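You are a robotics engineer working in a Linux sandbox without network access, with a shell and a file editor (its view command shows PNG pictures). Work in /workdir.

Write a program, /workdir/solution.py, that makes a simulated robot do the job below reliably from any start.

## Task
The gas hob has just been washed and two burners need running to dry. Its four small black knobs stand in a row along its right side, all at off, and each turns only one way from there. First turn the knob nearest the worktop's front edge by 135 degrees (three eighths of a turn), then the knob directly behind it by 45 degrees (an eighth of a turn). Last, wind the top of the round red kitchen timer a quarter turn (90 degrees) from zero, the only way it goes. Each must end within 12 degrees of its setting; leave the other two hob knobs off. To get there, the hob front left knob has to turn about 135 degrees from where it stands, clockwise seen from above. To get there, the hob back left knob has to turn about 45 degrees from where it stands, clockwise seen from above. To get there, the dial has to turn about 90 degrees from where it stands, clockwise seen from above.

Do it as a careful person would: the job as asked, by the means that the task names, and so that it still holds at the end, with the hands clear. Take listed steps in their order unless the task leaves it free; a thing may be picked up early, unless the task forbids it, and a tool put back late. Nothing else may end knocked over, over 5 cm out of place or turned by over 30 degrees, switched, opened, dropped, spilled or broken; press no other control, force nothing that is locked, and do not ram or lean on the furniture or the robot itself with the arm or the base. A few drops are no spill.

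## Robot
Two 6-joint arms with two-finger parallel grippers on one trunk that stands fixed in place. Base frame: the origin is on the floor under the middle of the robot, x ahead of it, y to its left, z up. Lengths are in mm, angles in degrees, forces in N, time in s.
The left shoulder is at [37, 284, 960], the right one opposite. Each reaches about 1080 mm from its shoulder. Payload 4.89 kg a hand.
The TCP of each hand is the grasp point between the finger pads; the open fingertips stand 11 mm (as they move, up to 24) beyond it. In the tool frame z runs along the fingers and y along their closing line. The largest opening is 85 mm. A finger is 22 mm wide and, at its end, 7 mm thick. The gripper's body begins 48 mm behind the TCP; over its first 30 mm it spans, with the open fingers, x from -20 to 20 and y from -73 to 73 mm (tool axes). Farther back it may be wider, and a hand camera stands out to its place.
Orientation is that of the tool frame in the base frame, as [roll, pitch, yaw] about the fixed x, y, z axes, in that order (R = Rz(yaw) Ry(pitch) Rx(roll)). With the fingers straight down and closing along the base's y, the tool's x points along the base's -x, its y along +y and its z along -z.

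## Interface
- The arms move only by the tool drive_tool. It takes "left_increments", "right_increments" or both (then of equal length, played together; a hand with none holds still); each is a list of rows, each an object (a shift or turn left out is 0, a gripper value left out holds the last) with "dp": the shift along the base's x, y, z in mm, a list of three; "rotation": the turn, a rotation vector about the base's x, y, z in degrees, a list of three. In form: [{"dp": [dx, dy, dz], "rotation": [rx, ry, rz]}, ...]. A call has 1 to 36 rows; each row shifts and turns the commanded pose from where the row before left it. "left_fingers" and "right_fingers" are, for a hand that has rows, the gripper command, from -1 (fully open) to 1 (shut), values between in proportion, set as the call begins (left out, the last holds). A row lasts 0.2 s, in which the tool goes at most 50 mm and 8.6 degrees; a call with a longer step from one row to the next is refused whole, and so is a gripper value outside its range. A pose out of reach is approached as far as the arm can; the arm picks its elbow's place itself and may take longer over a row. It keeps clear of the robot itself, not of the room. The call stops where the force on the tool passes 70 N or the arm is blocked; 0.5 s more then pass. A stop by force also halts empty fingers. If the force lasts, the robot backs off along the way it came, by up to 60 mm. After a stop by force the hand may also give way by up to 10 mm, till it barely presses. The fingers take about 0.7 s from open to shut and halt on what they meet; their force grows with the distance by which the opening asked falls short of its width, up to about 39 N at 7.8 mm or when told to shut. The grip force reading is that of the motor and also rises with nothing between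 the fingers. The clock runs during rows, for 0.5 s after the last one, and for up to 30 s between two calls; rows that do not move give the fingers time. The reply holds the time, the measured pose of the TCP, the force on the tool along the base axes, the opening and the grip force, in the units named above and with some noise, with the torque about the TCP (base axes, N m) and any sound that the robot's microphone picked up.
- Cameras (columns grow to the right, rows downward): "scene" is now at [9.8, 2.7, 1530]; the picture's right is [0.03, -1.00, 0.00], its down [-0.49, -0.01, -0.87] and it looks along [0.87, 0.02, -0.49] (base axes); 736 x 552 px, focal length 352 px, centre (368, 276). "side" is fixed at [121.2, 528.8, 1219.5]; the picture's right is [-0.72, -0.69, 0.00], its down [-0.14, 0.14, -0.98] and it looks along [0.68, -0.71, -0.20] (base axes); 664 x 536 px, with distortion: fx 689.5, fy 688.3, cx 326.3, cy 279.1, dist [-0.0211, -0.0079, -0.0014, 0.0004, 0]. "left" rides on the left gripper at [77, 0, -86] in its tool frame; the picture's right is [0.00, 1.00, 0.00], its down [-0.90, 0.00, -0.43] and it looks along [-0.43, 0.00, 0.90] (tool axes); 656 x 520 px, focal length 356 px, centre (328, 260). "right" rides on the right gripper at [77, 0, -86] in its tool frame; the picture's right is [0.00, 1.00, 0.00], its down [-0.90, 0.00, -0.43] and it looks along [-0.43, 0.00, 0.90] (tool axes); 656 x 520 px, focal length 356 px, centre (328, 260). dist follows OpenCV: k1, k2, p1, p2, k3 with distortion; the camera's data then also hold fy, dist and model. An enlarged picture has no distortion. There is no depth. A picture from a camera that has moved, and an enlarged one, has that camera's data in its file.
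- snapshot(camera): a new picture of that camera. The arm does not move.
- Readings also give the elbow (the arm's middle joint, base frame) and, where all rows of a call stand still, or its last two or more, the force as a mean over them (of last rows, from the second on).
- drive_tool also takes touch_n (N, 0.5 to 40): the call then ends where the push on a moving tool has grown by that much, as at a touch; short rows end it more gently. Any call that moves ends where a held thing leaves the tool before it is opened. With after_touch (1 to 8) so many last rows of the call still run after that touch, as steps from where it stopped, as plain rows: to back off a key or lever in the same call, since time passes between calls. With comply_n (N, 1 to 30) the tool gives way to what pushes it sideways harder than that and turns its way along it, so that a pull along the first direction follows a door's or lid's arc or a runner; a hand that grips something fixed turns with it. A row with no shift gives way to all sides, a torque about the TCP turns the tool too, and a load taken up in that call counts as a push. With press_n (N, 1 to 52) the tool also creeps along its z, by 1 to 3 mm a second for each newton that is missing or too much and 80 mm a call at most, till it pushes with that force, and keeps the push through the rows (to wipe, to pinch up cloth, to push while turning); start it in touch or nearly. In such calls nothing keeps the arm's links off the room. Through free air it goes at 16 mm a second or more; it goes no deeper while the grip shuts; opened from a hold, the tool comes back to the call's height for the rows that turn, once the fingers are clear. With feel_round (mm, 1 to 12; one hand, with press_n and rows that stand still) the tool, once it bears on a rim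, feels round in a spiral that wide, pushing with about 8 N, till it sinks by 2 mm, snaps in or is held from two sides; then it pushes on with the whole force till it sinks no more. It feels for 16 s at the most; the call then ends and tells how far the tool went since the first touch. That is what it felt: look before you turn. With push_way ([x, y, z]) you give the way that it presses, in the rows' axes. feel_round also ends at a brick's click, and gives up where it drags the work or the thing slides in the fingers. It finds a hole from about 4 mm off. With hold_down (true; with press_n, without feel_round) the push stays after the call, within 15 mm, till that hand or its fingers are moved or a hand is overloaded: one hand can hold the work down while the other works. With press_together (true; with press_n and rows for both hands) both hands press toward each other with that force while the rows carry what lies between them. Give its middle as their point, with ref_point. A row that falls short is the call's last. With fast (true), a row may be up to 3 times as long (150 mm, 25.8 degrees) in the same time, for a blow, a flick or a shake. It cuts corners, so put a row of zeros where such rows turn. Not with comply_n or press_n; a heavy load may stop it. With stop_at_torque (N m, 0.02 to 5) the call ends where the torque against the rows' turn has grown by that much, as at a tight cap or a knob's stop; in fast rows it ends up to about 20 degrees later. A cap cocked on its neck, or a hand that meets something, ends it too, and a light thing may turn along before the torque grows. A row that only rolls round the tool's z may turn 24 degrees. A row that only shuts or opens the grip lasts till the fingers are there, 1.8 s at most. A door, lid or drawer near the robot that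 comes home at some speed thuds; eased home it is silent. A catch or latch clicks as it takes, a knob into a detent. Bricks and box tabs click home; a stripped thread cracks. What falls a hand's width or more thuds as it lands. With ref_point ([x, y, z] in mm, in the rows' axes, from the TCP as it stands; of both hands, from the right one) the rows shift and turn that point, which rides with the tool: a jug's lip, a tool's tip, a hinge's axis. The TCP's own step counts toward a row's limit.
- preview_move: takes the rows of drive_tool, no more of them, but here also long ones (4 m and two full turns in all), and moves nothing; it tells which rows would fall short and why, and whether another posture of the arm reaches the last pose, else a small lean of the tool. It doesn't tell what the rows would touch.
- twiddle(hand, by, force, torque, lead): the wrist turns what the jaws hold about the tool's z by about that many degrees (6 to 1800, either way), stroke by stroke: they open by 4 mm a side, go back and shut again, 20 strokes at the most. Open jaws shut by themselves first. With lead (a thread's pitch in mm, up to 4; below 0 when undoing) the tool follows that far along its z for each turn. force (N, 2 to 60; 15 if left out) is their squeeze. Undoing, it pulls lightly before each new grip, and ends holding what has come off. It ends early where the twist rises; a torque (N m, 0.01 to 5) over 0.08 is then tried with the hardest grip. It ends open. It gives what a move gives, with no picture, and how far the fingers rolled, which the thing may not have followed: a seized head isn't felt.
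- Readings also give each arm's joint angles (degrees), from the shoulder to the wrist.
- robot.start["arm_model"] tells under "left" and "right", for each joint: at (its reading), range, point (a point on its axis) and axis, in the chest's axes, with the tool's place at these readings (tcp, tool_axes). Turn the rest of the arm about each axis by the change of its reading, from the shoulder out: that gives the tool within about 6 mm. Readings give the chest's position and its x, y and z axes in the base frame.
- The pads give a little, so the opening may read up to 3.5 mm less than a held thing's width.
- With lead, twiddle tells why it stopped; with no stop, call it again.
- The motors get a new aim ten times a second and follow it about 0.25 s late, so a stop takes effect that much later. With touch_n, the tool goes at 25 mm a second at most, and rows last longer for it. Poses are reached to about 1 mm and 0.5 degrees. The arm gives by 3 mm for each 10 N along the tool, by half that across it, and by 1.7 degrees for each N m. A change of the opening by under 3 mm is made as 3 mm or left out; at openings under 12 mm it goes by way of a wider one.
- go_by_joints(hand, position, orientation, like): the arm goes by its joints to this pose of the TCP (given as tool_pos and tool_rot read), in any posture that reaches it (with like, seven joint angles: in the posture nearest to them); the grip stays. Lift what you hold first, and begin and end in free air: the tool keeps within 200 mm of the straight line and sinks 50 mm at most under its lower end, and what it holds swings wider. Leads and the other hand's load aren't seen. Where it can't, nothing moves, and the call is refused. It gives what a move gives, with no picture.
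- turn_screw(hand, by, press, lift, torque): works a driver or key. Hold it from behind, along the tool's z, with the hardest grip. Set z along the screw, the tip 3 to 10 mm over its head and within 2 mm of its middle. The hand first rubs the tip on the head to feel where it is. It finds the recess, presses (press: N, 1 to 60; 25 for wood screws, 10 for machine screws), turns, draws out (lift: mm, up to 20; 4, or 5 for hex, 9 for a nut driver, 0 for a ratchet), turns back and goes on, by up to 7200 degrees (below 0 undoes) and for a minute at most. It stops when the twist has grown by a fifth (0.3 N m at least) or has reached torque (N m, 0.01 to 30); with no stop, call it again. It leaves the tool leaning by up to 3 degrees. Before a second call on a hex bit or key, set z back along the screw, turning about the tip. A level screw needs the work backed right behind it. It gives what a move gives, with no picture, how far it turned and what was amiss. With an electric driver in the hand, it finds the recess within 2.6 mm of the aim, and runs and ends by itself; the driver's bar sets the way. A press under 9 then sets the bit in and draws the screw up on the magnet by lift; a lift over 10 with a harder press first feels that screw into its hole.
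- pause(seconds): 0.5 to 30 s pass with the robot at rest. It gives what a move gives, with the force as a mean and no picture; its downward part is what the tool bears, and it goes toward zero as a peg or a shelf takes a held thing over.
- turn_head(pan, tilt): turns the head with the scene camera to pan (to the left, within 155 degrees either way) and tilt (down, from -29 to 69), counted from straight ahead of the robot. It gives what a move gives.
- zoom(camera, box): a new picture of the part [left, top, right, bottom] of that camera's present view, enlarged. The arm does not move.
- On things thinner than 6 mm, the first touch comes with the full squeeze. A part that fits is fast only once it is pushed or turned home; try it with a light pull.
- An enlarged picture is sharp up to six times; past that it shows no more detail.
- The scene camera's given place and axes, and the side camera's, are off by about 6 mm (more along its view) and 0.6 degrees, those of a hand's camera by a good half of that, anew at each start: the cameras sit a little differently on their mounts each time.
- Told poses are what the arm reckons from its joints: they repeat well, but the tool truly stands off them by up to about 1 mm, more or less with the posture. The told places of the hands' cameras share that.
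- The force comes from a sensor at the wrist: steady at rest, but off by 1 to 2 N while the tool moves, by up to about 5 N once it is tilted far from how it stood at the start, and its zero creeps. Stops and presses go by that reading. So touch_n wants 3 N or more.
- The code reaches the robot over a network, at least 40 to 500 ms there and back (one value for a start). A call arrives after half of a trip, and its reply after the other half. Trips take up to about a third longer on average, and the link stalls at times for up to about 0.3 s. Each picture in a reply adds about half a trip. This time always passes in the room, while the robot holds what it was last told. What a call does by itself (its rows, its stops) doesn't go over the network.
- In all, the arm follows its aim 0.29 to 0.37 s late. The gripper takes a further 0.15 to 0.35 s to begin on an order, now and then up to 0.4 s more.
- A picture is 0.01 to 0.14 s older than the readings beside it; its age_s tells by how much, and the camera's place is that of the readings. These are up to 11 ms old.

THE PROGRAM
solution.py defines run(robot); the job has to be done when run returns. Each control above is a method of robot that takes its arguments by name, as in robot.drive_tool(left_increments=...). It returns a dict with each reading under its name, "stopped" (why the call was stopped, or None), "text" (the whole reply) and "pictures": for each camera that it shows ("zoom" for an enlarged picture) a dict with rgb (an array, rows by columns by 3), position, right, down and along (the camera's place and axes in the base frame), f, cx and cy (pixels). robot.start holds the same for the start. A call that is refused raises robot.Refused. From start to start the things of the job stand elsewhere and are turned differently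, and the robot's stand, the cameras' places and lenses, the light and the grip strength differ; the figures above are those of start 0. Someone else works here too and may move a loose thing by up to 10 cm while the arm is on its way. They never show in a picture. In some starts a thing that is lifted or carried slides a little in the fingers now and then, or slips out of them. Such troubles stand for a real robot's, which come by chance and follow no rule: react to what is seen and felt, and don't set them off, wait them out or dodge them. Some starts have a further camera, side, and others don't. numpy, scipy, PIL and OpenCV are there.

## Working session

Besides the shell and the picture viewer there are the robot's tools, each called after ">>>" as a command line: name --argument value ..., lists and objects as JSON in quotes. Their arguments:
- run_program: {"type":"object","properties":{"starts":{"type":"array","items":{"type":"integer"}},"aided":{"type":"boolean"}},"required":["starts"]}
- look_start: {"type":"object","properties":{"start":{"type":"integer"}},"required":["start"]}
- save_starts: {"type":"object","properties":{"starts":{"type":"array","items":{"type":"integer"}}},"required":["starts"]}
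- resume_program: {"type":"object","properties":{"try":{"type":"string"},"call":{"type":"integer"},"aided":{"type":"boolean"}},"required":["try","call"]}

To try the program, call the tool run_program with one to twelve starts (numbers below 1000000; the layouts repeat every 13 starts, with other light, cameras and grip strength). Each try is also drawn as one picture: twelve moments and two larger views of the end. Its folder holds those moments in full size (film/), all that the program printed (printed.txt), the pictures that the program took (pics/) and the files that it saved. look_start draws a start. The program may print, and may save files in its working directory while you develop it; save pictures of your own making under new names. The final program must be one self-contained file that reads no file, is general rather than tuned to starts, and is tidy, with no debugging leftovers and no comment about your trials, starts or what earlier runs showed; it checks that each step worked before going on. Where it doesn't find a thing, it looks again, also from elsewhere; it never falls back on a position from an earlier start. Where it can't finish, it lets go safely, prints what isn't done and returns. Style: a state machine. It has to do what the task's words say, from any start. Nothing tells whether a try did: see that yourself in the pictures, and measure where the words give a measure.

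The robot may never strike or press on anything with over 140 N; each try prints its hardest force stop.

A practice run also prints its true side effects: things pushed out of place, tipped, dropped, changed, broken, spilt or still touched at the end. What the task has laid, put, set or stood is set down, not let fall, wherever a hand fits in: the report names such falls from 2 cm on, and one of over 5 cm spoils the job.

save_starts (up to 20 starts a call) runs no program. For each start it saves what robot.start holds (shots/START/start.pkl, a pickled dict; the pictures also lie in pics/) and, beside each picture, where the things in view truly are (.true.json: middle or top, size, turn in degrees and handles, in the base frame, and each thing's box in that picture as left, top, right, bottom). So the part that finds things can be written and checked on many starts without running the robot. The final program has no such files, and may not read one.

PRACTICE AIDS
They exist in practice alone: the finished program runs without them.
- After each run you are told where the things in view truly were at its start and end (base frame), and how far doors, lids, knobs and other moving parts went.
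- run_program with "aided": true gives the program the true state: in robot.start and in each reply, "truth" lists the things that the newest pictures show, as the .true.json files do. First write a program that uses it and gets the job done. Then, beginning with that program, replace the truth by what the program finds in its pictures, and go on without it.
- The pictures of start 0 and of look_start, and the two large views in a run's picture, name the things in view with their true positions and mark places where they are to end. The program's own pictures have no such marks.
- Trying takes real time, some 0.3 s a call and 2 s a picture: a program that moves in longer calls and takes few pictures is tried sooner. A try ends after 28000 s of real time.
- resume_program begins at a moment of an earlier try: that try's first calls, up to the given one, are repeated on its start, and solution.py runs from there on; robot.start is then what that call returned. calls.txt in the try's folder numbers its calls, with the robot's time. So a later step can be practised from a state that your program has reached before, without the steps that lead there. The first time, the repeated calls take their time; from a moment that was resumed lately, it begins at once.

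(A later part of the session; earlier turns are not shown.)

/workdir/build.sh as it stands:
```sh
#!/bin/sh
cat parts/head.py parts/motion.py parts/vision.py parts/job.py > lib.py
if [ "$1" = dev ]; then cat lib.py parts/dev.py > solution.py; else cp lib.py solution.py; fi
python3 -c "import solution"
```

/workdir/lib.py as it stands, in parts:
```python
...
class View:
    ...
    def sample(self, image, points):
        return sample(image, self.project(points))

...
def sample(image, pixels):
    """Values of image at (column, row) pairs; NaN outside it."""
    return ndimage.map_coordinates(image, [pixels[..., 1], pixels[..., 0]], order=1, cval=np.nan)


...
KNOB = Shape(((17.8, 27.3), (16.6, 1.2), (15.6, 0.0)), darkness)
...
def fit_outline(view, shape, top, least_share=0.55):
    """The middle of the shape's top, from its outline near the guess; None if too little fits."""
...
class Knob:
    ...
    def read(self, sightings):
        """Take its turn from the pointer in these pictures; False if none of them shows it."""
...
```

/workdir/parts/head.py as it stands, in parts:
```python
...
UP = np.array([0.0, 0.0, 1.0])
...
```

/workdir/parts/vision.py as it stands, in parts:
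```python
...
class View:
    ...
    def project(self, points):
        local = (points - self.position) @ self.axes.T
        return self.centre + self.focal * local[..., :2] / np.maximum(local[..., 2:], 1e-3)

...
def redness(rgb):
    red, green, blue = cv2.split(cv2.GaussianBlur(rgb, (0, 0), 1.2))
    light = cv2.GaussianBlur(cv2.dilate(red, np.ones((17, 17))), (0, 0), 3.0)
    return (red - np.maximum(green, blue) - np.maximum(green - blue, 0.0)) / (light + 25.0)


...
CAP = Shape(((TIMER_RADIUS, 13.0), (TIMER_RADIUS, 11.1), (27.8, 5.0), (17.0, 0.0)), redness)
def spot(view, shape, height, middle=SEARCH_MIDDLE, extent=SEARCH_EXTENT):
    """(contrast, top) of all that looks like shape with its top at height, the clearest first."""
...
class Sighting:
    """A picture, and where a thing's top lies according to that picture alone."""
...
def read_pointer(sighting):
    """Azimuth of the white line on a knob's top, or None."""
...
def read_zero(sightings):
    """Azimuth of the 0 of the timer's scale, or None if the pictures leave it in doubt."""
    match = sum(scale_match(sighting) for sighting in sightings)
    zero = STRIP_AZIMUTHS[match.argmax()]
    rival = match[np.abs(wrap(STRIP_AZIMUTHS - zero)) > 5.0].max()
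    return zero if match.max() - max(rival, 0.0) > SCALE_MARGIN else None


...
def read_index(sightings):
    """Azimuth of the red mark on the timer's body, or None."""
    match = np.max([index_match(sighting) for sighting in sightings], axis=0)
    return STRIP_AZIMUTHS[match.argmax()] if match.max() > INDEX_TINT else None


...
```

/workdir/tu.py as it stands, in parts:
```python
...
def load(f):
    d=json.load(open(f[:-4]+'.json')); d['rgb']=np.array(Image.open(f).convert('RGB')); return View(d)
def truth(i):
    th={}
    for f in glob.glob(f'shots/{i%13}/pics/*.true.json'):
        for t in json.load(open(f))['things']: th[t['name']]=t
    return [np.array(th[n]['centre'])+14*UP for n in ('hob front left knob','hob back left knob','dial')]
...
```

```bash
cd /workdir && cat parts/job.py parts/dev.py; cat tu.py
```

```text
# ---------------------------------------------------------------- the job

@dataclass
class Knob:
    name: str
    setting: float
    track: Track = None
    off: float = None           # azimuth of its pointer at off
    turned: float = 0.0
    strokes: int = 0
    done: bool = False

    def read(self, sightings):
        """Take its turn from the pointer in these pictures; False if none of them shows it."""
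        azimuths = [a for a in map(read_pointer, sightings) if a is not None]
        if not azimuths:
            return False
        pointer = azimuths[0] + np.median(wrap(np.array(azimuths) - azimuths[0]))
        if self.off is None:
            self.off = pointer
        self.turned = wrap(self.off - pointer)
        return True


@dataclass
class Timer:
    track: Track = None
    zero: float = None          # azimuth of its scale's 0, while the timer is being followed
    wound: float = 0.0
    wound_at: float = 0.0       # the time at which it stood at wound
    push: float = TIMER_PUSH
    strokes: int = 0
    done: bool = False

    def stands_at(self, time):
        return max(0.0, self.wound - TIMER_RUN_DOWN * (time - self.wound_at))


class Job:
    """The state machine. Each state is a method that returns the next state, or None at the end."""

    def __init__(self, robot):
        self.robot = robot
        self.arms = [Arm(robot, name) for name in ("left", "right")]
        self.eyes = {arm.name: Eye(robot, arm.name) for arm in self.arms}
        self.knobs = [Knob(name, setting) for name, setting in KNOB_SETTINGS]
        self.timer = Timer()
        self.recoveries = 0

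    def run(self):
        state = self.make_room
        while state is not None:
            try:
                state = state()
            except (Trouble, self.robot.Refused) as trouble:
                print(f"{state.__name__}: {trouble}")
                self.recoveries += 1
                self.let_go()
                state = self.make_room if self.recoveries <= MOST_RECOVERIES else self.withdraw

    # ---- helpers

    @property
    def eye(self):
        return self.eyes[self.arm.name]

    @property
    def knob(self):
        """The knob whose turn it is, or None."""
        return next((knob for knob in self.knobs if not knob.done), None)

    @property
    def time(self):
        return max(arm.reply["t"] for arm in self.arms)

    @property
    def left_to_wind(self):
        return TIMER_SETTING + TIMER_LEAD - self.timer.stands_at(self.time)

    def take_arm(self, point):
        """Work with the arm nearest to point, and keep the other one out of the way."""
        self.arm, other = sorted(self.arms, key=lambda arm: norm(point - arm.base))
        other.park()

    def let_go(self):
        """Open the working hand a little and lift it clear; also used after trouble."""
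        try:
            self.arm.set_fingers(min(WIDE_OPEN, self.arm.reading("grip_width") + 18.0))
            pose = self.arm.pose
            if pose.place[2] < self.arm.rest.place[2] - HOVER:
                self.arm.glide(pose.backed(HOVER))
        except self.robot.Refused as refusal:
            print(f"let_go: {refusal}")

    def search_views(self):
        """Pictures of the worktop, first from the head, then from each hand."""
        height, width = self.robot.start["pictures"]["scene"]["rgb"].shape[:2]
        box = [width // 4, height // 4, 3 * width // 4, 3 * height // 4]
        for pan in np.roll((0, 18, -18), self.recoveries):
            self.robot.turn_head(pan=int(pan), tilt=36)
            yield View(self.robot.zoom(camera="scene", box=box)["pictures"]["zoom"])
        for across in (100.0, 300.0, -100.0, -300.0):
            point = np.array([750.0, across, USUAL_WORKTOP + 100.0])
            self.take_arm(point)
            self.arm.go(self.arm.overview(point, 0.0), WIDE_OPEN)
            yield self.eye.snapshot()

    def look_along_stroke(self, track, hold, clockwise, leans):
        """Look at a thing from over the end, middle and start of its stroke, to find its axis."""
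        first, stroke = self.arm.plan_stroke(hold, track.top, clockwise, leans)
        sightings = []
        for pose in [first.turned(track.top, stroke * share) for share in (1.0, 0.5, 0.0)]:
            self.arm.go(pose.backed(HOVER), WIDE_OPEN)
            sightings.append(self.eye.observe(track))
        sightings = [sighting for sighting in sightings if sighting is not None]
        if len(sightings) < 2:
            raise Trouble("it is not seen from close by")
        return sightings

    def look_at_timer_side(self, azimuth):
        """Look at the timer's side at an azimuth, unless it was seen already or cannot be."""
        track = self.timer.track
        if any(faces(sighting, azimuth) > 0.3 for sighting in track.sightings):
            return
        pose = self.arm.side_view(track.top, azimuth)
        if pose is not None:
            self.arm.go(pose, WIDE_OPEN)
            self.eye.observe(track)

    # ---- states

    def make_room(self):
        for arm in self.arms:
            arm.park()
        return self.find_knobs if self.knob else self.find_timer

    def find_knobs(self):
        height = USUAL_WORKTOP + KNOB_HEIGHT
        for view in self.search_views():
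            row = find_knob_row(view, height)
            if row is None:
                continue
            self.take_arm(row[1])
            self.arm.go(self.arm.overview(row[0], azimuth_of(row[3] - row[0])), WIDE_OPEN)
            row = find_knob_row(self.eye.snapshot(), height)
            if row is not None:
                for knob, top in zip(self.knobs, row):
                    knob.track = self.eye.start_track(KNOB, top)
                    self.eye.observe(knob.track)
                if all(knob.track.sightings for knob in self.knobs):
                    return self.aim_at_knob
            self.arm.park()
        raise Trouble("the row of knobs is not found")

    def aim_at_knob(self):
        knob = self.knob
        if knob.strokes >= MOST_STROKES:
            return self.withdraw
        sightings = self.look_along_stroke(knob.track, knob_hold, knob.setting - knob.turned, KNOB_LEANS)
        if not knob.read(sightings):
            raise Trouble(f"the {knob.name}'s pointer is not seen")
        return self.check_knob if abs(knob.setting - knob.turned) < CLOSE_ENOUGH else self.turn_knob

    def turn_knob(self):
        arm, knob, top = self.arm, self.knob, self.knob.track.top
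        first, stroke = arm.plan_stroke(knob_hold, top, knob.setting - knob.turned, KNOB_LEANS)
        arm.go(first.backed(35.0), KNOB_OPENING, within=0.6)
        if not arm.glide(first, step=5.0, touch_n=8.0):
            raise Trouble(f"the fingers met something on their way round the {knob.name}")
        if not KNOB_WIDTHS[0] < arm.set_fingers(0.0) < KNOB_WIDTHS[1]:
            raise Trouble(f"the fingers did not close on the {knob.name}")
        knob.strokes += 1
        arm.turn(top, stroke, stop_at_torque=KNOB_TORQUE_LIMIT)
        arm.set_fingers(KNOB_OPENING)
        arm.go(arm.pose.backed(HOVER))
        return self.check_knob

    def check_knob(self):
        knob, here = self.knob, self.arm.pose
        for back in (0.0, 20.0, 40.0):
            if back:
                self.arm.go(here.turned(knob.track.top, -back))
            sighting = self.eye.observe(knob.track)
            if sighting is not None and knob.read([sighting]):
                break
        else:
            raise Trouble(f"the {knob.name}'s pointer is not seen")
        print(f"The {knob.name} stands at {knob.turned:.1f} degrees.")
        knob.done = abs(knob.setting - knob.turned) < CLOSE_ENOUGH
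        return self.aim_at_knob if self.knob else self.make_room

    def find_timer(self):
        height = self.knobs[0].track.top[2] - KNOB_HEIGHT + TIMER_HEIGHT
        self.timer.zero = None
        for view in self.search_views():
            for top in [top for _, top in spot(view, CAP, height) if top[0] < FARTHEST_WORK][:2]:
                self.take_arm(top)
                self.arm.go(self.arm.overview(top, azimuth_of(top - self.arm.base)), WIDE_OPEN)
                track = self.timer.track = self.eye.start_track(CAP, top)
                if self.eye.observe(track, within=160.0) is not None:
                    if all(norm(track.top - self.arm.base) < norm(track.top - other.base) + 40.0
                           for other in self.arms):
                        return self.read_timer
                self.arm.park()
        raise Trouble("the timer is not found")

    def read_timer(self):
        timer, sightings = self.timer, self.timer.track.sightings
        near_side = azimuth_of(self.arm.base - timer.track.top)
        for aside in (0.0, 70.0, -70.0, 130.0, -130.0):
            if read_zero(sightings) is not None:
                break
            self.look_at_timer_side(near_side + aside)
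        zero = read_zero(sightings)
        if zero is None:
            raise Trouble("the timer's scale cannot be read")
        if timer.zero is not None:
            timer.wound -= wrap(zero - timer.zero)      # what the fingertips slipped on the cap
        timer.zero = zero
        expected = timer.stands_at(self.time)
        for aside in (0.0, -60.0, 60.0, -120.0, 120.0, 180.0):
            if read_index(sightings) is not None:
                break
            self.look_at_timer_side(zero + expected + aside)
        index = read_index(sightings)
        if index is None:
            print(f"The timer's mark is hidden; by its cap alone it stands at {expected:.1f} degrees.")
        else:
            reading = wrap(index - zero)
            if not -10.0 < reading < expected + 15.0:
                raise Trouble(f"the timer cannot really stand at {reading:.0f} degrees")
            if reading < expected - CLOSE_ENOUGH:
                timer.push = min(HARDEST_PUSH, timer.push + 8.0)
            timer.wound, timer.wound_at = reading if timer.strokes else 0.0, self.time
            print(f"The timer stands at {reading:.1f} degrees.")
        timer.done = abs(self.left_to_wind) < CLOSE_ENOUGH + 1.0
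        return self.withdraw if timer.done else self.aim_at_timer

    def aim_at_timer(self):
        timer = self.timer
        if timer.strokes >= MOST_STROKES:
            return self.withdraw
        self.look_along_stroke(timer.track, timer_hold, self.left_to_wind, TIMER_LEANS)
        return self.wind_timer

    def wind_timer(self):
        arm, timer, top = self.arm, self.timer, self.timer.track.top
        first, stroke = arm.plan_stroke(timer_hold, top, self.left_to_wind, TIMER_LEANS)
        arm.go(first.shifted(18.0 * UP), TIMER_OPENING, within=0.6)
        if arm.glide(first.shifted(-15.0 * UP), step=2.0, touch_n=6.0):
            raise Trouble("the fingertips did not meet the timer")
        under_fingers = self.eye.sight(CAP, top, 30.0, least_share=0.35)
        if under_fingers is None or norm((under_fingers.top - timer.track.sightings[-1].top)[:2]) > 6.0:
            raise Trouble("the timer is not under the fingertips")
        bearing = {"press_n": timer.push, "push_way": [0.0, 0.0, -1.0]}
        arm.drive(still(6), **bearing)
        timer.strokes += 1
        turned = arm.turn(top, stroke, **bearing)
        timer.wound, timer.wound_at = timer.stands_at(self.time) + turned, self.time
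        timer.zero -= turned
        clear = arm.pose.backed(HOVER)
        arm.drive([{"dp": [0.0, 0.0, 35.0]}])
        arm.go(clear, WIDE_OPEN)
        timer.track = self.eye.start_track(CAP, top)
        if self.eye.observe(timer.track) is None:
            raise Trouble("the timer is not seen after the stroke")
        return self.read_timer

    def withdraw(self):
        for arm in self.arms:
            try:
                arm.park()
            except (Trouble, self.robot.Refused) as trouble:
                print(f"withdraw: {trouble}")
        return self.report

    def report(self):
        missing = [knob.name for knob in self.knobs if not knob.done]
        missing += [] if self.timer.done else ["timer"]
        print("Not done: " + ", ".join(missing) + "." if missing else "Both knobs and the timer are set.")


def run(robot):
    Job(robot).run()


np.set_printoptions(precision=1,suppress=True,linewidth=200)
_drive=Arm.drive
def _d(self,rows,opening=None,**o):
    ok=_drive(self,rows,opening,**o)
    if o or not ok or opening==0:
        p=self.pose
        print('  D',self.name[0],list(o),self.reply['t'],p.place,'s%.1f l%.1f'%(p.spin,norm(p.lean)),'F',self.reading('contact_force'),'Mz',self.reading('moment')[2],'w',self.reading('grip_width'),self.reading('grip_force'),'el',self.reading('joint angles')[3],'' if ok else 'STOP')
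    return ok
Arm.drive=_d
_obs=Eye.observe
def _o(self,track,within=40.0):
    s=_obs(self,track,within)
    if s is None: print('  O none',track.top)
    elif track.shape is KNOB: print('  O knob',s.top,track.top,read_pointer(s))
    else: print('  O cap',s.top,track.top,read_zero([s]),read_index([s]))
    return s
Eye.observe=_o
_sight=Eye.sight
def _s(self,shape,guess,within,least_share=0.55):
    s=_sight(self,shape,guess,within,least_share)
    if least_share<0.5: print('  U',None if s is None else s.top)
    return s
Eye.sight=_s
_run=run
def run(robot):
    _run(robot); print(' '*2500)
from lib import *
import pickle, json, glob, time, os, sys
from PIL import Image
np.set_printoptions(precision=2,suppress=True,linewidth=200)
def load(f):
    d=json.load(open(f[:-4]+'.json')); d['rgb']=np.array(Image.open(f).convert('RGB')); return View(d)
def truth(i):
    th={}
    for f in glob.glob(f'shots/{i%13}/pics/*.true.json'):
        for t in json.load(open(f))['things']: th[t['name']]=t
    return [np.array(th[n]['centre'])+14*UP for n in ('hob front left knob','hob back left knob','dial')]
YAW=[128,82,-74,101,-28,73,85,51,119,3,180,-147,-93]
```

```bash
cd /workdir && ls runs/ && ls runs/008_start1/pics | head -80 && grep -vE "^ *$" runs/008_start1/printed.txt | tr -s ' ' | cut -c1-160
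```

```text
002_start0
003_start0
004_start0
005_start0
006_start1
006_start10
006_start3
007_start10
008_start0
008_start1
008_start10
000_left.json
000_left.png
000_right.json
000_right.png
000_scene.json
000_scene.png
000_side.json
000_side.png
005_zoom.json
005_zoom.png
008_left.json
008_left.png
009_left.json
009_left.png
010_zoom.json
010_zoom.png
011_left.json
011_left.png
012_zoom.json
012_zoom.png
015_left.json
015_left.png
016_zoom.json
016_zoom.png
018_left.json
018_left.png
019_zoom.json
019_zoom.png
022_left.json
022_left.png
023_zoom.json
023_zoom.png
033_left.json
033_left.png
034_zoom.json
034_zoom.png
037_left.json
037_left.png
038_zoom.json
038_zoom.png
040_left.json
040_left.png
041_zoom.json
041_zoom.png
043_left.json
043_left.png
044_zoom.json
044_zoom.png
056_left.json
056_left.png
057_zoom.json
057_zoom.png
061_zoom.json
061_zoom.png
063_left.json
063_left.png
064_zoom.json
064_zoom.png
068_right.json
068_right.png
069_zoom.json
069_zoom.png
072_right.json
072_right.png
073_zoom.json
073_zoom.png
076_right.json
076_right.png
077_zoom.json
077_zoom.png
079_right.json
079_right.png
080_zoom.json
080_zoom.png
083_right.json
083_right.png
084_zoom.json
084_zoom.png
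089_right.json
089_right.png
 O knob [798. 64. 948.1] [798. 64. 948.1] -0.09363017201301456
 O knob [918.6 64.2 947.8] [918.6 64.2 947.8] 0.09363017201301443
 O knob [799.3 66.1 948.9] [799.6 64.5 947.5] -0.005701844055182053
 O knob [798.9 64.5 948.8] [800.1 64.8 945.8] 0.0
 O knob [800.3 64.6 947.2] [799.9 65. 945.3] 0.0
 D l ['touch_n'] 27.9 [800.2 65.4 951.6] s41.8 l0.0 F [0.6 0.9 0.9] Mz 0.02 w 52.5 0.0 el 47.7 
 D l [] 30.1 [800.3 65.3 951.9] s42.0 l0.0 F [-0.6 0.2 3.2] Mz 0.04 w 34.6 32.8 el 47.6 
 D l ['stop_at_torque'] 36.8 [800.1 64.8 952.2] s-92.9 l0.3 F [0.8 0.1 4.2] Mz -0.01 w 34.6 32.6 el 47.7 
 O knob [799.3 66. 948.7] [799.9 65. 945.4] -135.2909255963652
The front knob stands at 135.3 degrees.
 O knob [918.3 65.8 948.4] [919.8 65.3 945.3] None
 O knob [917.8 65. 948.5] [919.8 65.2 945.1] -0.29108590508364984
 O knob [918.3 64.1 948.3] [920. 65. 944.8] 0.0
 D l ['touch_n'] 54.6 [915.9 64.6 950.6] s-0.0 l12.3 F [0.8 0.3 0.4] Mz 0.02 w 52.5 0.0 el 24.6 
 D l [] 56.9 [915.9 64.9 950.8] s0.1 l12.3 F [0.7 2.4 1.3] Mz 0.01 w 34.9 32.9 el 24.6 
 D l ['stop_at_torque'] 60.0 [917.1 67.7 951. ] s-44.9 l12.1 F [1.3 0.6 0.4] Mz 0.0 w 34.9 33.0 el 23.9 
 O knob [918.1 65.7 948.5] [919.9 65. 944.8] -45.46319501355671
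The second knob stands at 45.3 degrees.
 O none [813. 461. 974.9]
 O cap [ 842.5 -191.7 973.4] [ 842.5 -191.7 973.4] 352.0 None
 O cap [ 838.4 -188.5 972.2] [ 839.9 -190.8 974.1] 352.5 352.0
The timer stands at 0.0 degrees.
 O cap [ 840.5 -193.2 972.6] [ 839.7 -190.8 974.7] 352.5 None
 O cap [ 841.9 -192. 972.7] [ 839.7 -190.9 974.8] 352.0 None
 O cap [ 841.9 -189.9 972.6] [ 839.7 -190.9 974.8] 352.5 None
 D r ['touch_n'] 103.0 [ 843.1 -183.9 997. ] s62.8 l6.2 F [-0.8 0.3 1.6] Mz -0.02 w 25.6 0.1 el 49.9 STOP
 U [ 841.8 -190.3 972.2]
 D r ['press_n', 'push_way'] 106.3 [ 843. -183.8 996.6] s62.8 l6.1 F [-3.6 -0.3 32.8] Mz -0.07 w 24.0 5.3 el 49.9 
 D r ['press_n', 'push_way'] 111.4 [ 846. -195.3 996.7] s-29.4 l6.5 F [-5.9 -3.2 32.5] Mz 0.14 w 24.0 5.4 el 50.9 
 D r [] 112.5 [ 846.8 -194.9 1013.8] s-29.7 l6.4 F [-0.9 -0.8 -0.2] Mz 0.0 w 26.2 0.0 el 48.5 STOP
 O cap [ 840.7 -193.2 972.7] [ 839.9 -190.9 974.8] 261.0 None
 O cap [ 838.8 -188.4 972. ] [ 839.9 -190.8 974.7] 261.5 352.0
The timer stands at 91.0 degrees.
Both knobs and the timer are set.
```

```bash
cd /workdir && cat runs/008_start1/calls.txt | cut -c1-140 | head -90; cat mont.py
```

```text
1 2.7 s drive_tool
2 5.3 s drive_tool
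3 6.5 s turn_head
4 6.6 s zoom
5 10.9 s drive_tool
6 11.0 s snapshot
7 11.6 s snapshot
8 11.7 s zoom
9 11.9 s snapshot
10 12.1 s zoom
11 16.1 s drive_tool
12 16.2 s snapshot
13 16.4 s zoom
14 19.2 s drive_tool
15 19.3 s snapshot
16 19.5 s zoom
17 22.4 s drive_tool
18 22.4 s snapshot
19 22.6 s zoom
20 24.5 s drive_tool
21 25.6 s drive_tool
22 27.9 s drive_tool
23 30.1 s drive_tool
24 36.8 s drive_tool
25 39.3 s drive_tool
26 40.7 s drive_tool
27 40.8 s snapshot
28 40.9 s zoom
29 43.6 s drive_tool
30 43.7 s snapshot
31 43.9 s zoom
32 45.7 s drive_tool
33 45.8 s snapshot
34 46.0 s zoom
35 47.9 s drive_tool
36 48.0 s snapshot
37 48.1 s zoom
38 50.0 s drive_tool
39 51.1 s drive_tool
40 52.3 s drive_tool
41 54.6 s drive_tool
42 56.9 s drive_tool
43 60.0 s drive_tool
44 62.1 s drive_tool
45 63.5 s drive_tool
46 63.6 s snapshot
47 63.8 s zoom
48 68.2 s drive_tool
49 69.3 s turn_head
50 69.4 s zoom
51 72.6 s drive_tool
52 72.7 s snapshot
53 72.9 s zoom
54 75.7 s drive_tool
55 79.0 s drive_tool
56 79.1 s snapshot
57 79.3 s zoom
58 84.5 s drive_tool
59 84.6 s snapshot
60 84.8 s zoom
61 90.8 s drive_tool
62 90.9 s snapshot
63 91.1 s zoom
64 93.5 s drive_tool
65 93.7 s snapshot
66 93.8 s zoom
67 96.3 s drive_tool
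68 96.4 s snapshot
69 96.5 s zoom
70 98.4 s drive_tool
71 99.5 s drive_tool
72 103.0 s drive_tool
73 103.2 s snapshot
74 103.3 s zoom
75 106.3 s drive_tool
76 111.4 s drive_tool
77 112.5 s drive_tool
78 114.2 s drive_tool
79 114.3 s snapshot
80 114.5 s zoom
81 120.6 s drive_tool
82 120.7 s snapshot
83 120.8 s zoom
84 125.9 s drive_tool
import sys
from PIL import Image, ImageDraw
out=sys.argv[1]; cols=int(sys.argv[2]); w=int(sys.argv[3]); fs=sys.argv[4:]
ims=[Image.open(f).convert('RGB') for f in fs]
ims=[i.resize((w,round(i.height*w/i.width)),Image.LANCZOS) for i in ims]
h=max(i.height for i in ims)
W=Image.new('RGB',(w*cols,h*((len(ims)+cols-1)//cols)))
for j,i in enumerate(ims):
    ImageDraw.Draw(i).text((3,3),fs[j][-34:],fill=(255,255,0))
    W.paste(i,(w*(j%cols),h*(j//cols)))
W.save(out)
```

```bash
cd /workdir && python3 mont.py /tmp/m.png 2 700 runs/008_start1/pics/061_zoom.png runs/008_start1/pics/063_left.png runs/008_start1/pics/064_zoom.png runs/008_start1/pics/038_zoom.png
```

```text
(no output)
```

View /tmp/m.png

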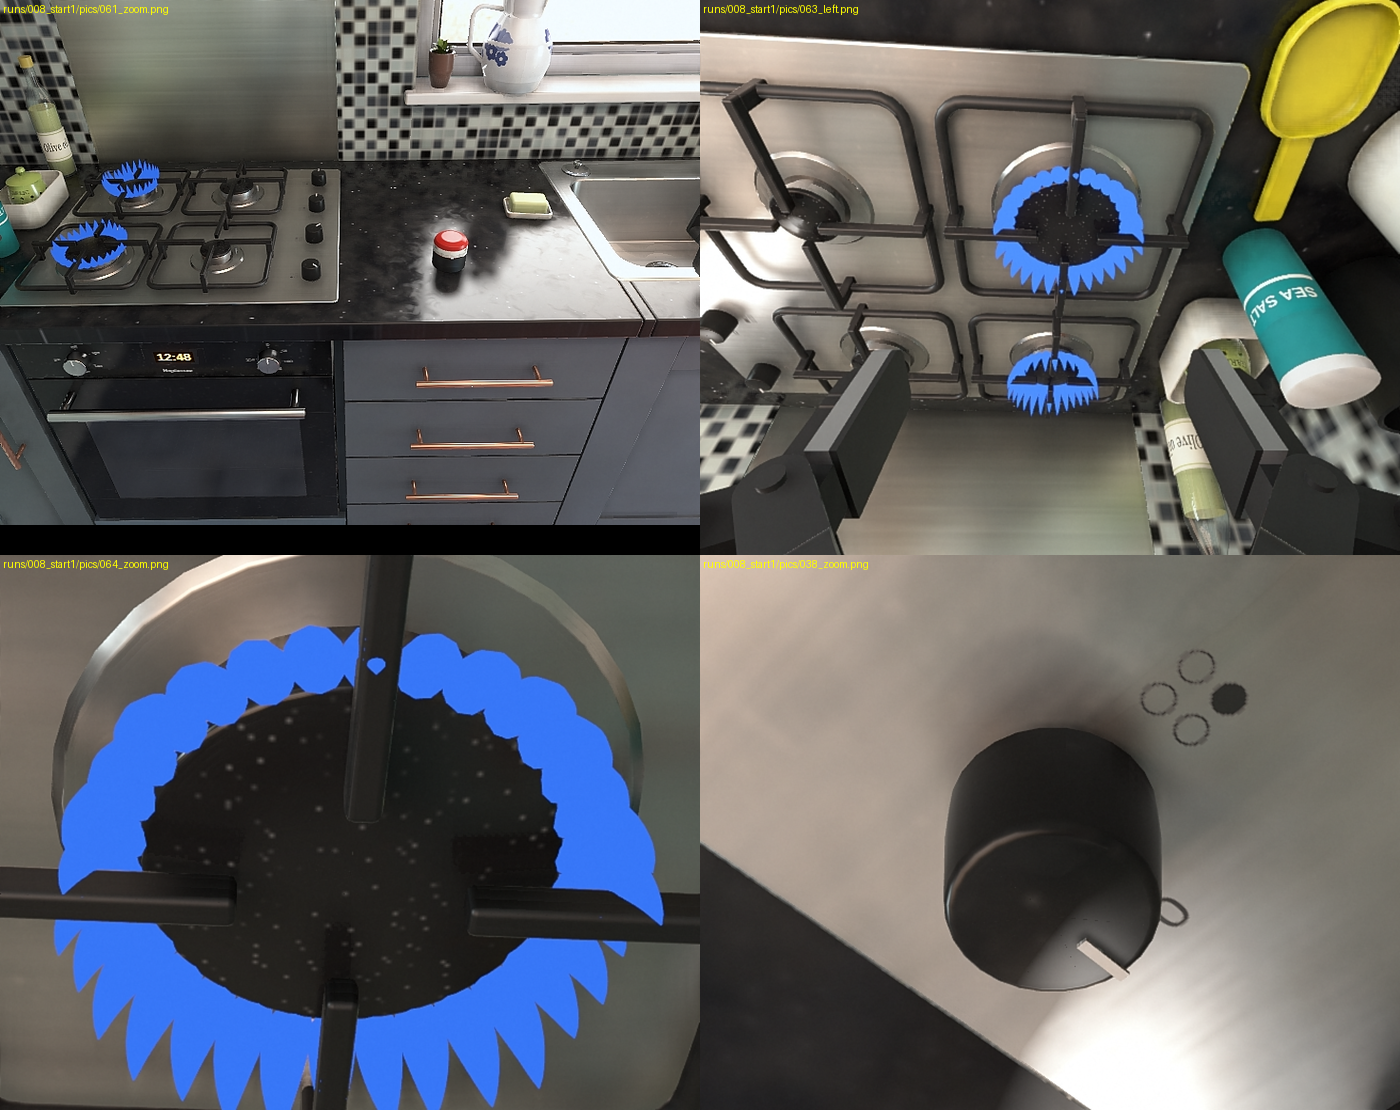

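```bash
cd /workdir && cat > /tmp/t1.py <<'E'
import sys; sys.path.insert(0,'/workdir')
from tu import *
v=load('runs/008_start1/pics/038_zoom.png')
top=fit_outline(v,KNOB,np.array([918.3,65.8,948.4])); print(top)
x, y = np.meshgrid(*[np.arange(-18.0, 18.0, 0.2)] * 2)
face = top + np.stack([x, y, np.zeros_like(x)], axis=-1)
grey = np.nan_to_num(v.sample(v.rgb.mean(axis=2), face))
lines = ndimage.white_tophat(ndimage.grey_opening(grey, 5), 21) * (np.hypot(x, y) < 15.5)
m=lines > max(20.0, 0.5 * lines.max())
print(lines.max())
im=np.hstack([grey,lines*255/lines.max(),m*255.]).astype(np.uint8)
Image.fromarray(im).resize((1080,360)).save('/tmp/m.png')
E
python3 /tmp/t1.py; ls shots/0 shots/0/pics
```

```text
[918.27  65.76 948.39]
142.67456
shots/0:
pics
start.pkl

shots/0/pics:
000_left.json
000_left.png
000_left.true.json
000_right.json
000_right.png
000_right.true.json
000_scene.json
000_scene.png
000_scene.true.json
000_side.json
000_side.png
000_side.true.json
```

View /tmp/m.png

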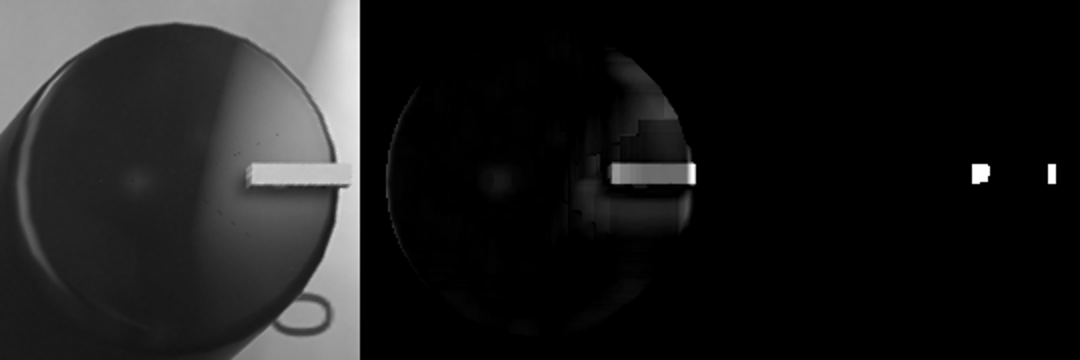

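```bash
cd /workdir && python3 - <<'E'
import re
p='parts/vision.py'; s=open(p).read()
s=s.replace("""    return (red - np.maximum(green, blue) - np.maximum(green - blue, 0.0)) / (light + 25.0)""","""    excess = red - np.maximum(green, blue) - np.maximum(green - blue, 0.0)
    return np.maximum(excess, 0.0) / (light + 25.0)""")
s=s.replace("""(np.hypot(x, y) < 15.5)
    labels, count = ndimage.label(lines > max(20.0, 0.5 * lines.max()))""","""(np.hypot(x, y) < 15.0)
    labels, count = ndimage.label(lines > max(15.0, 0.6 * np.percentile(lines, 99.4)))""")
open(p,'w').write(s)
E
./build.sh dev
cat > /tmp/t2.py <<'E'
import sys; sys.path.insert(0,'/workdir')
from tu import *
for st in (0,1,10):
    tr=truth(st)
    for f in sorted(glob.glob(f'runs/008_start{st}/pics/*_zoom.png')):
        v=load(f)
        if v.position[2]>1450: 
            print(f,'head',[(round(c,2),t) for c,t in spot(v,CAP,972.)]); continue
        # nearest to axis
        d=[norm(v.project(t-15*UP)-np.array(v.rgb.shape[1::-1])/2) for t in tr]
        k=int(np.argmin(d))
        sh=KNOB if k<2 else CAP
        sp=spot(v,sh,tr[k][2],tr[k],20.)
        if not sp: print(f,k,'nospot'); continue
        top=fit_outline(v,sh,sp[0][1])
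        if top is None: print(f,k,'nofit'); continue
        s=Sighting(v,top)
        print(f[5:],k,top-tr[k], read_pointer(s) if k<2 else (read_zero([s]),read_index([s])))
E
python3 /tmp/t2.py | cut -c1-150
```

```text
runs/008_start0/pics/005_zoom.png head [(np.float64(0.87), array([ 651., -151.,  972.]))]
008_start0/pics/009_zoom.png 0 [-1.32 -2.54 -0.12] -0.02600782921813327
008_start0/pics/012_zoom.png 1 [ 0.02 -2.72 -1.14] -0.1380095004997214
008_start0/pics/015_zoom.png 0 [-1.82  1.46  1.35] 0.06970716251607463
008_start0/pics/019_zoom.png 0 [-1.77 -1.52  1.09] -0.8069973826966607
008_start0/pics/022_zoom.png 0 [ 0.9  -2.21  0.16] 0.050202284466532535
008_start0/pics/034_zoom.png 0 [-1.61  1.42  1.53] -135.27546263968296
008_start0/pics/038_zoom.png 1 [-2.13 -0.52  1.49] 0.06437814806995991
008_start0/pics/041_zoom.png 1 [-1.91 -1.48  1.01] 0.011618987195717918
008_start0/pics/044_zoom.png 1 [-1.01 -2.5   0.85] 0.21793691971008014
008_start0/pics/057_zoom.png 1 [-2.18 -0.73  1.38] -45.55551851857819
runs/008_start0/pics/061_zoom.png head [(np.float64(0.87), array([ 651., -151.,  972.]))]
008_start0/pics/064_zoom.png 2 [-5.39  4.69  1.62] (np.float64(38.5), None)
008_start0/pics/068_zoom.png 2 [ 3.92 -1.64  2.25] (np.float64(38.5), np.float64(38.5))
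008_start0/pics/071_zoom.png 2 [-0.84  6.54  2.36] (np.float64(38.5), None)
008_start0/pics/075_zoom.png 2 [-4.89  4.4   2.41] (None, None)
008_start0/pics/079_zoom.png 2 [-6.4   0.27  2.02] (np.float64(38.5), None)
008_start0/pics/086_zoom.png 2 [-6.13  0.29  2.06] (np.float64(38.5), None)
008_start0/pics/093_zoom.png 2 [-0.49  6.27  2.31] (np.float64(311.5), None)
008_start0/pics/097_zoom.png 2 [ 4.73 -2.3   1.97] (np.float64(312.0), np.float64(37.5))
008_start0/pics/100_zoom.png 2 [-3.95  4.64  2.43] (np.float64(312.5), None)
008_start0/pics/104_zoom.png 2 [-4.51  4.39  2.14] (np.float64(313.0), None)
008_start0/pics/107_zoom.png 2 [-4.55  4.1   2.19] (np.float64(313.0), None)
008_start0/pics/112_zoom.png 2 [-4.33  3.69  2.18] (np.float64(313.5), None)
008_start0/pics/119_zoom.png 2 [-4.06  4.44  2.27] (np.float64(307.0), None)
008_start0/pics/122_zoom.png 2 [ 4.3  -2.12  2.  ] (np.float64(307.5), np.float64(37.5))
runs/008_start1/pics/005_zoom.png head [(np.float64(0.81), array([ 840., -187.,  972.]))]
008_start1/pics/010_zoom.png 0 [-2.05 -1.    4.06] 0.31631145838161756
008_start1/pics/012_zoom.png 1 [-1.4  -0.83  3.82] -0.11261844331088873
008_start1/pics/016_zoom.png 0 [-0.71  1.05  4.93] 0.06970716251607463
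008_start1/pics/019_zoom.png 0 [-1.09 -0.53  4.84] 0.021444397473875873
008_start1/pics/023_zoom.png 0 [ 0.32 -0.41  3.26] -0.02997387818487942
008_start1/pics/034_zoom.png 0 [-0.75  1.05  4.71] -135.18565250420022
008_start1/pics/038_zoom.png 1 [-1.73  0.75  4.37] 0.4175114381373042
008_start1/pics/041_zoom.png 1 [-2.19  0.03  4.52] -0.29385307214249473
008_start1/pics/044_zoom.png 1 [-1.74 -0.88  4.35] -0.20311892276029464
008_start1/pics/057_zoom.png 1 [-1.87  0.72  4.46] -45.48821929218844
runs/008_start1/pics/061_zoom.png head [(np.float64(0.78), array([ 840., -187.,  972.]))]
runs/008_start1/pics/064_zoom.png 1 nospot
008_start1/pics/069_zoom.png 2 [ 3.57 -0.72  1.36] (np.float64(352.0), None)
008_start1/pics/073_zoom.png 2 [-0.56  2.47  0.2 ] (np.float64(352.5), np.float64(352.0))
008_start1/pics/077_zoom.png 2 [ 1.53 -2.23  0.63] (np.float64(352.5), None)
008_start1/pics/080_zoom.png 2 [ 2.86 -1.02  0.71] (np.float64(352.0), None)
008_start1/pics/084_zoom.png 2 [2.94 1.08 0.58] (np.float64(352.5), None)
008_start1/pics/090_zoom.png 2 [2.76 0.69 0.17] (np.float64(352.5), None)
008_start1/pics/097_zoom.png 2 [ 1.73 -2.23  0.7 ] (np.float64(261.0), None)
008_start1/pics/101_zoom.png 2 [-0.22  2.58  0.02] (np.float64(261.5), np.float64(352.0))
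runs/008_start10/pics/005_zoom.png head [(np.float64(0.98), array([984.,  80., 972.]))]
008_start10/pics/010_zoom.png 0 [-6.11  1.21 -0.15] 0.46941992399928517
008_start10/pics/012_zoom.png 1 [-5.31  2.   -1.12] -0.20635597557631016
008_start10/pics/016_zoom.png 0 [0.5  7.22 2.23] 0.8086731666631797
008_start10/pics/019_zoom.png 0 [-5.03  3.17  2.51] 0.9645483434664784
008_start10/pics/023_zoom.png 0 [-3.83 -2.89  1.15] 0.05568974609863535
008_start10/pics/033_zoom.png 0 [0.54 7.02 2.29] -135.37273348910222
008_start10/pics/037_zoom.png 1 [-4.01  4.96  2.57] -0.1644179132184886
008_start10/pics/040_zoom.png 1 [-5.04  3.    2.48] 0.37649443588078685
008_start10/pics/044_zoom.png 1 [-5.7   0.79  2.26] 0.07765381891032197
008_start10/pics/054_zoom.png 1 [-4.02  5.06  2.74] -44.546601953845965
runs/008_start10/pics/058_zoom.png head [(np.float64(0.98), array([984.,  80., 972.]))]
008_start10/pics/062_zoom.png 2 [-5.29  3.43 -0.43] (np.float64(90.0), np.float64(93.0))
008_start10/pics/065_zoom.png 2 [-3.67  5.4   0.54] (np.float64(90.0), np.float64(91.0))
008_start10/pics/069_zoom.png 2 [-5.4   3.38  0.78] (np.float64(90.0), None)
008_start10/pics/072_zoom.png 2 [-6.01  0.94  0.67] (np.float64(90.0), None)
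008_start10/pics/079_zoom.png 2 [-5.63  0.87  0.84] (np.float64(90.0), None)
008_start10/pics/086_zoom.png 2 [-3.89  5.56  0.42] (np.float64(45.5), np.float64(91.0))
008_start10/pics/090_zoom.png 2 [-3.8   5.69  0.28] (np.float64(46.0), np.float64(91.0))
008_start10/pics/093_zoom.png 2 [-5.31  3.74  0.63] (np.float64(46.0), None)
008_start10/pics/097_zoom.png 2 [-5.96  0.95  0.64] (np.float64(46.5), None)
008_start10/pics/102_zoom.png 2 [-5.83  0.95  1.08] (np.float64(47.0), None)
008_start10/pics/109_zoom.png 2 [-3.76  5.34  0.25] (np.float64(2.0), np.float64(90.5))
```

>>> run_program --starts '[28,29,30,31,32]'

```text
start 28: the program ran to its end; ended at 109 s after 76 calls; force stops 0; side effects: none; picture: runs/009_start28/film.png
truly, at the start (base frame, mm): hob front left knob middle [800.0, 65.0, 930.0], turned to 0.0 degrees (shut 0.0, open 160.0); hob back left knob middle [920.0, 65.0, 930.0], turned to 0.0 degrees (shut 0.0, open 160.0); dial middle [711.0, -44.0, 958.0], turned to 0.0 degrees (shut 0.0, open 355.0); kitchen timer middle [711.0, -44.0, 927.0], turned -74.0 degrees; oven temperature dial middle [689.0, 140.0, 810.0], turned to 0.0 degrees (shut 0.0, open 260.0)
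truly, at the end (base frame, mm): hob front left knob middle [800.0, 65.0, 930.0], turned to 134.6 degrees (shut 0.0, open 160.0); hob back left knob middle [920.0, 65.0, 930.0], turned to 45.1 degrees (shut 0.0, open 160.0); dial middle [711.0, -44.0, 958.0], turned to 91.0 degrees (shut 0.0, open 355.0); oven mode dial middle [689.0, 480.0, 810.0], turned to 0.0 degrees (shut 0.0, open 270.0); jam spoon middle [720.0, 780.0, 1064.0], turned -173.0 degrees
truly, parts that move: hob front left knob turns from 0 (shut) to 160 (open) degrees: 0 at the start, 0 to 134.6 on the way, 134.6 at the end; hob back left knob turns from 0 (shut) to 160 (open) degrees: 0 at the start, 0 to 45.1 on the way, 45.1 at the end; dial turns from 0 (shut) to 355 (open) degrees: 0 at the start, 0 to 92.1 on the way, 91 at the end; oven temperature dial turns from 0 (shut) to 260 (open) degrees: 0 at the start, 0 to 0 on the way, 0 at the end; oven mode dial turns from 0 (shut) to 270 (open) degrees: 0 at the start, 0 to 0 on the way, 0 at the end; hob back right knob turns from 0 (shut) to 160 (open) degrees: 0 at the start, 0 to 0 on the way, 0 at the end; hob front right knob turns from 0 (shut) to 160 (open) degrees: 0 at the start, 0 to 0 on the way, 0 at the end; top cutlery unit drawer slides from 0 (shut) to 445 (open) mm: 0 at the start, 0 to 0 on the way, 0 at the end

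start 29: the program ran to its end; ended at 316 s after 164 calls; force stops 0; side effects: none; picture: runs/009_start29/film.png
truly, at the start (base frame, mm): hob front left knob middle [750.0, 65.0, 930.0], turned to 0.0 degrees (shut 0.0, open 160.0); hob back left knob middle [870.0, 65.0, 930.0], turned to 0.0 degrees (shut 0.0, open 160.0); dial middle [980.0, -272.0, 958.0], turned to 0.0 degrees (shut 0.0, open 355.0); oven temperature dial middle [639.0, 140.0, 810.0], turned to 0.0 degrees (shut 0.0, open 260.0); kitchen timer middle [980.0, -272.0, 927.0], turned 101.0 degrees; block of washing-up soap middle [980.0, -390.0, 929.0], turned 84.0 degrees; top cutlery unit drawer middle [843.0, -240.0, 756.0], slid to 0.0 (shut 0.0, open 445.0); soap dish middle [980.0, -390.0, 917.0], turned 84.0 degrees; oven mode dial middle [639.0, 480.0, 810.0], turned to 0.0 degrees (shut 0.0, open 270.0)
truly, at the end (base frame, mm): hob front left knob middle [750.0, 65.0, 930.0], turned to 134.5 degrees (shut 0.0, open 160.0); hob back left knob middle [870.0, 65.0, 930.0], turned to 44.7 degrees (shut 0.0, open 160.0); dial middle [980.0, -273.0, 958.0], turned to 86.9 degrees (shut 0.0, open 355.0); oven mode dial middle [639.0, 480.0, 810.0], turned to 0.0 degrees (shut 0.0, open 270.0); jam spoon middle [670.0, 780.0, 1064.0], turned -173.0 degrees; yellow spoon rest middle [720.0, 661.0, 918.0], turned 8.0 degrees
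truly, parts that move: hob front left knob turns from 0 (shut) to 160 (open) degrees: 0 at the start, 0 to 134.6 on the way, 134.5 at the end; hob back left knob turns from 0 (shut) to 160 (open) degrees: 0 at the start, 0 to 44.8 on the way, 44.7 at the end; dial turns from 0 (shut) to 355 (open) degrees: 0 at the start, 0 to 88.7 on the way, 86.9 at the end; oven temperature dial turns from 0 (shut) to 260 (open) degrees: 0 at the start, 0 to 0 on the way, 0 at the end; top cutlery unit drawer slides from 0 (shut) to 445 (open) mm: 0 at the start, 0 to 0 on the way, 0 at the end; oven mode dial turns from 0 (shut) to 270 (open) degrees: 0 at the start, 0 to 0 on the way, 0 at the end; hob back right knob turns from 0 (shut) to 160 (open) degrees: 0 at the start, 0 to 0 on the way, 0 at the end; hob front right knob turns from 0 (shut) to 160 (open) degrees: 0 at the start, 0 to 0 on the way, 0 at the end

start 30: the program ran to its end; ended at 111 s after 76 calls; force stops 0; side effects: none; picture: runs/009_start30/film.png
truly, at the start (base frame, mm): hob front left knob middle [750.0, 115.0, 930.0], turned to 0.0 degrees (shut 0.0, open 160.0); hob back left knob middle [870.0, 115.0, 930.0], turned to 0.0 degrees (shut 0.0, open 160.0); dial middle [746.0, -80.0, 958.0], turned to 0.0 degrees (shut 0.0, open 355.0); kitchen timer middle [746.0, -80.0, 927.0], turned -28.0 degrees; oven temperature dial middle [639.0, 190.0, 810.0], turned to 0.0 degrees (shut 0.0, open 260.0); oven mode dial middle [639.0, 530.0, 810.0], turned to 0.0 degrees (shut 0.0, open 270.0)
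truly, at the end (base frame, mm): hob front left knob middle [750.0, 115.0, 930.0], turned to 134.9 degrees (shut 0.0, open 160.0); hob back left knob middle [870.0, 115.0, 930.0], turned to 45.2 degrees (shut 0.0, open 160.0); dial middle [746.0, -80.0, 958.0], turned to 90.3 degrees (shut 0.0, open 355.0); oven mode dial middle [639.0, 530.0, 810.0], turned to 0.0 degrees (shut 0.0, open 270.0); blue spatula middle [713.0, 777.0, 1052.0], turned -117.0 degrees
truly, parts that move: hob front left knob turns from 0 (shut) to 160 (open) degrees: 0 at the start, 0 to 134.9 on the way, 134.9 at the end; hob back left knob turns from 0 (shut) to 160 (open) degrees: 0 at the start, 0 to 45.2 on the way, 45.2 at the end; dial turns from 0 (shut) to 355 (open) degrees: 0 at the start, 0 to 91.5 on the way, 90.3 at the end; oven temperature dial turns from 0 (shut) to 260 (open) degrees: 0 at the start, 0 to 0 on the way, 0 at the end; oven mode dial turns from 0 (shut) to 270 (open) degrees: 0 at the start, 0 to 0 on the way, 0 at the end; hob back right knob turns from 0 (shut) to 160 (open) degrees: 0 at the start, 0 to 0 on the way, 0 at the end; hob front right knob turns from 0 (shut) to 160 (open) degrees: 0 at the start, 0 to 0 on the way, 0 at the end; top cutlery unit drawer slides from 0 (shut) to 445 (open) mm: 0 at the start, 0 to 0 on the way, 0 at the end

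start 31: the program ran to its end; ended at 147 s after 77 calls; force stops 0; side effects: none; picture: runs/009_start31/film.png
truly, at the start (base frame, mm): hob front left knob middle [750.0, 165.0, 930.0], turned to 0.0 degrees (shut 0.0, open 160.0); hob back left knob middle [870.0, 165.0, 930.0], turned to 0.0 degrees (shut 0.0, open 160.0); dial middle [900.0, -173.0, 958.0], turned to 0.0 degrees (shut 0.0, open 355.0); oven temperature dial middle [639.0, 240.0, 810.0], turned to 0.0 degrees (shut 0.0, open 260.0)
truly, at the end (base frame, mm): hob front left knob middle [750.0, 165.0, 930.0], turned to 135.0 degrees (shut 0.0, open 160.0); hob back left knob middle [870.0, 165.0, 930.0], turned to 44.9 degrees (shut 0.0, open 160.0); dial middle [900.0, -173.0, 958.0], turned to 89.0 degrees (shut 0.0, open 355.0); oven mode dial middle [639.0, 580.0, 810.0], turned to 0.0 degrees (shut 0.0, open 270.0); oven temperature dial middle [639.0, 240.0, 810.0], turned to 0.0 degrees (shut 0.0, open 260.0)
truly, parts that move: hob front left knob turns from 0 (shut) to 160 (open) degrees: 0 at the start, 0 to 135 on the way, 135 at the end; hob back left knob turns from 0 (shut) to 160 (open) degrees: 0 at the start, 0 to 44.9 on the way, 44.9 at the end; dial turns from 0 (shut) to 355 (open) degrees: 0 at the start, 0 to 90.9 on the way, 89 at the end; oven temperature dial turns from 0 (shut) to 260 (open) degrees: 0 at the start, 0 to 0 on the way, 0 at the end; oven mode dial turns from 0 (shut) to 270 (open) degrees: 0 at the start, 0 to 0 on the way, 0 at the end; hob back right knob turns from 0 (shut) to 160 (open) degrees: 0 at the start, 0 to 0 on the way, 0 at the end; hob front right knob turns from 0 (shut) to 160 (open) degrees: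 0 at the start, 0 to 0 on the way, 0 at the end; top cutlery unit drawer slides from 0 (shut) to 445 (open) mm: 0 at the start, 0 to 0 on the way, 0 at the end

start 32: the program ran to its end; ended at 147 s after 98 calls; force stops 0; side effects: none; picture: runs/009_start32/film.png
truly, at the start (base frame, mm): hob front left knob middle [750.0, 115.0, 930.0], turned to 0.0 degrees (shut 0.0, open 160.0); hob back left knob middle [870.0, 115.0, 930.0], turned to 0.0 degrees (shut 0.0, open 160.0); dial middle [652.0, -38.0, 958.0], turned to 0.0 degrees (shut 0.0, open 355.0); kitchen timer middle [652.0, -38.0, 927.0], turned 85.0 degrees; oven temperature dial middle [639.0, 190.0, 810.0], turned to 0.0 degrees (shut 0.0, open 260.0)
truly, at the end (base frame, mm): hob front left knob middle [750.0, 115.0, 930.0], turned to 135.0 degrees (shut 0.0, open 160.0); hob back left knob middle [870.0, 115.0, 930.0], turned to 44.9 degrees (shut 0.0, open 160.0); dial middle [652.0, -38.0, 958.0], turned to 89.2 degrees (shut 0.0, open 355.0); oven mode dial middle [639.0, 530.0, 810.0], turned to 0.0 degrees (shut 0.0, open 270.0); blue spatula middle [713.0, 777.0, 1052.0], turned -117.0 degrees
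truly, parts that move: hob front left knob turns from 0 (shut) to 160 (open) degrees: 0 at the start, 0 to 135 on the way, 135 at the end; hob back left knob turns from 0 (shut) to 160 (open) degrees: 0 at the start, 0 to 44.9 on the way, 44.9 at the end; dial turns from 0 (shut) to 355 (open) degrees: 0 at the start, 0 to 90.9 on the way, 89.2 at the end; oven temperature dial turns from 0 (shut) to 260 (open) degrees: 0 at the start, 0 to 0 on the way, 0 at the end; oven mode dial turns from 0 (shut) to 270 (open) degrees: 0 at the start, 0 to 0 on the way, 0 at the end; hob back right knob turns from 0 (shut) to 160 (open) degrees: 0 at the start, 0 to 0 on the way, 0 at the end; hob front right knob turns from 0 (shut) to 160 (open) degrees: 0 at the start, 0 to 0 on the way, 0 at the end; top cutlery unit drawer slides from 0 (shut) to 445 (open) mm: 0 at the start, 0 to 0 on the way, 0 at the end
```

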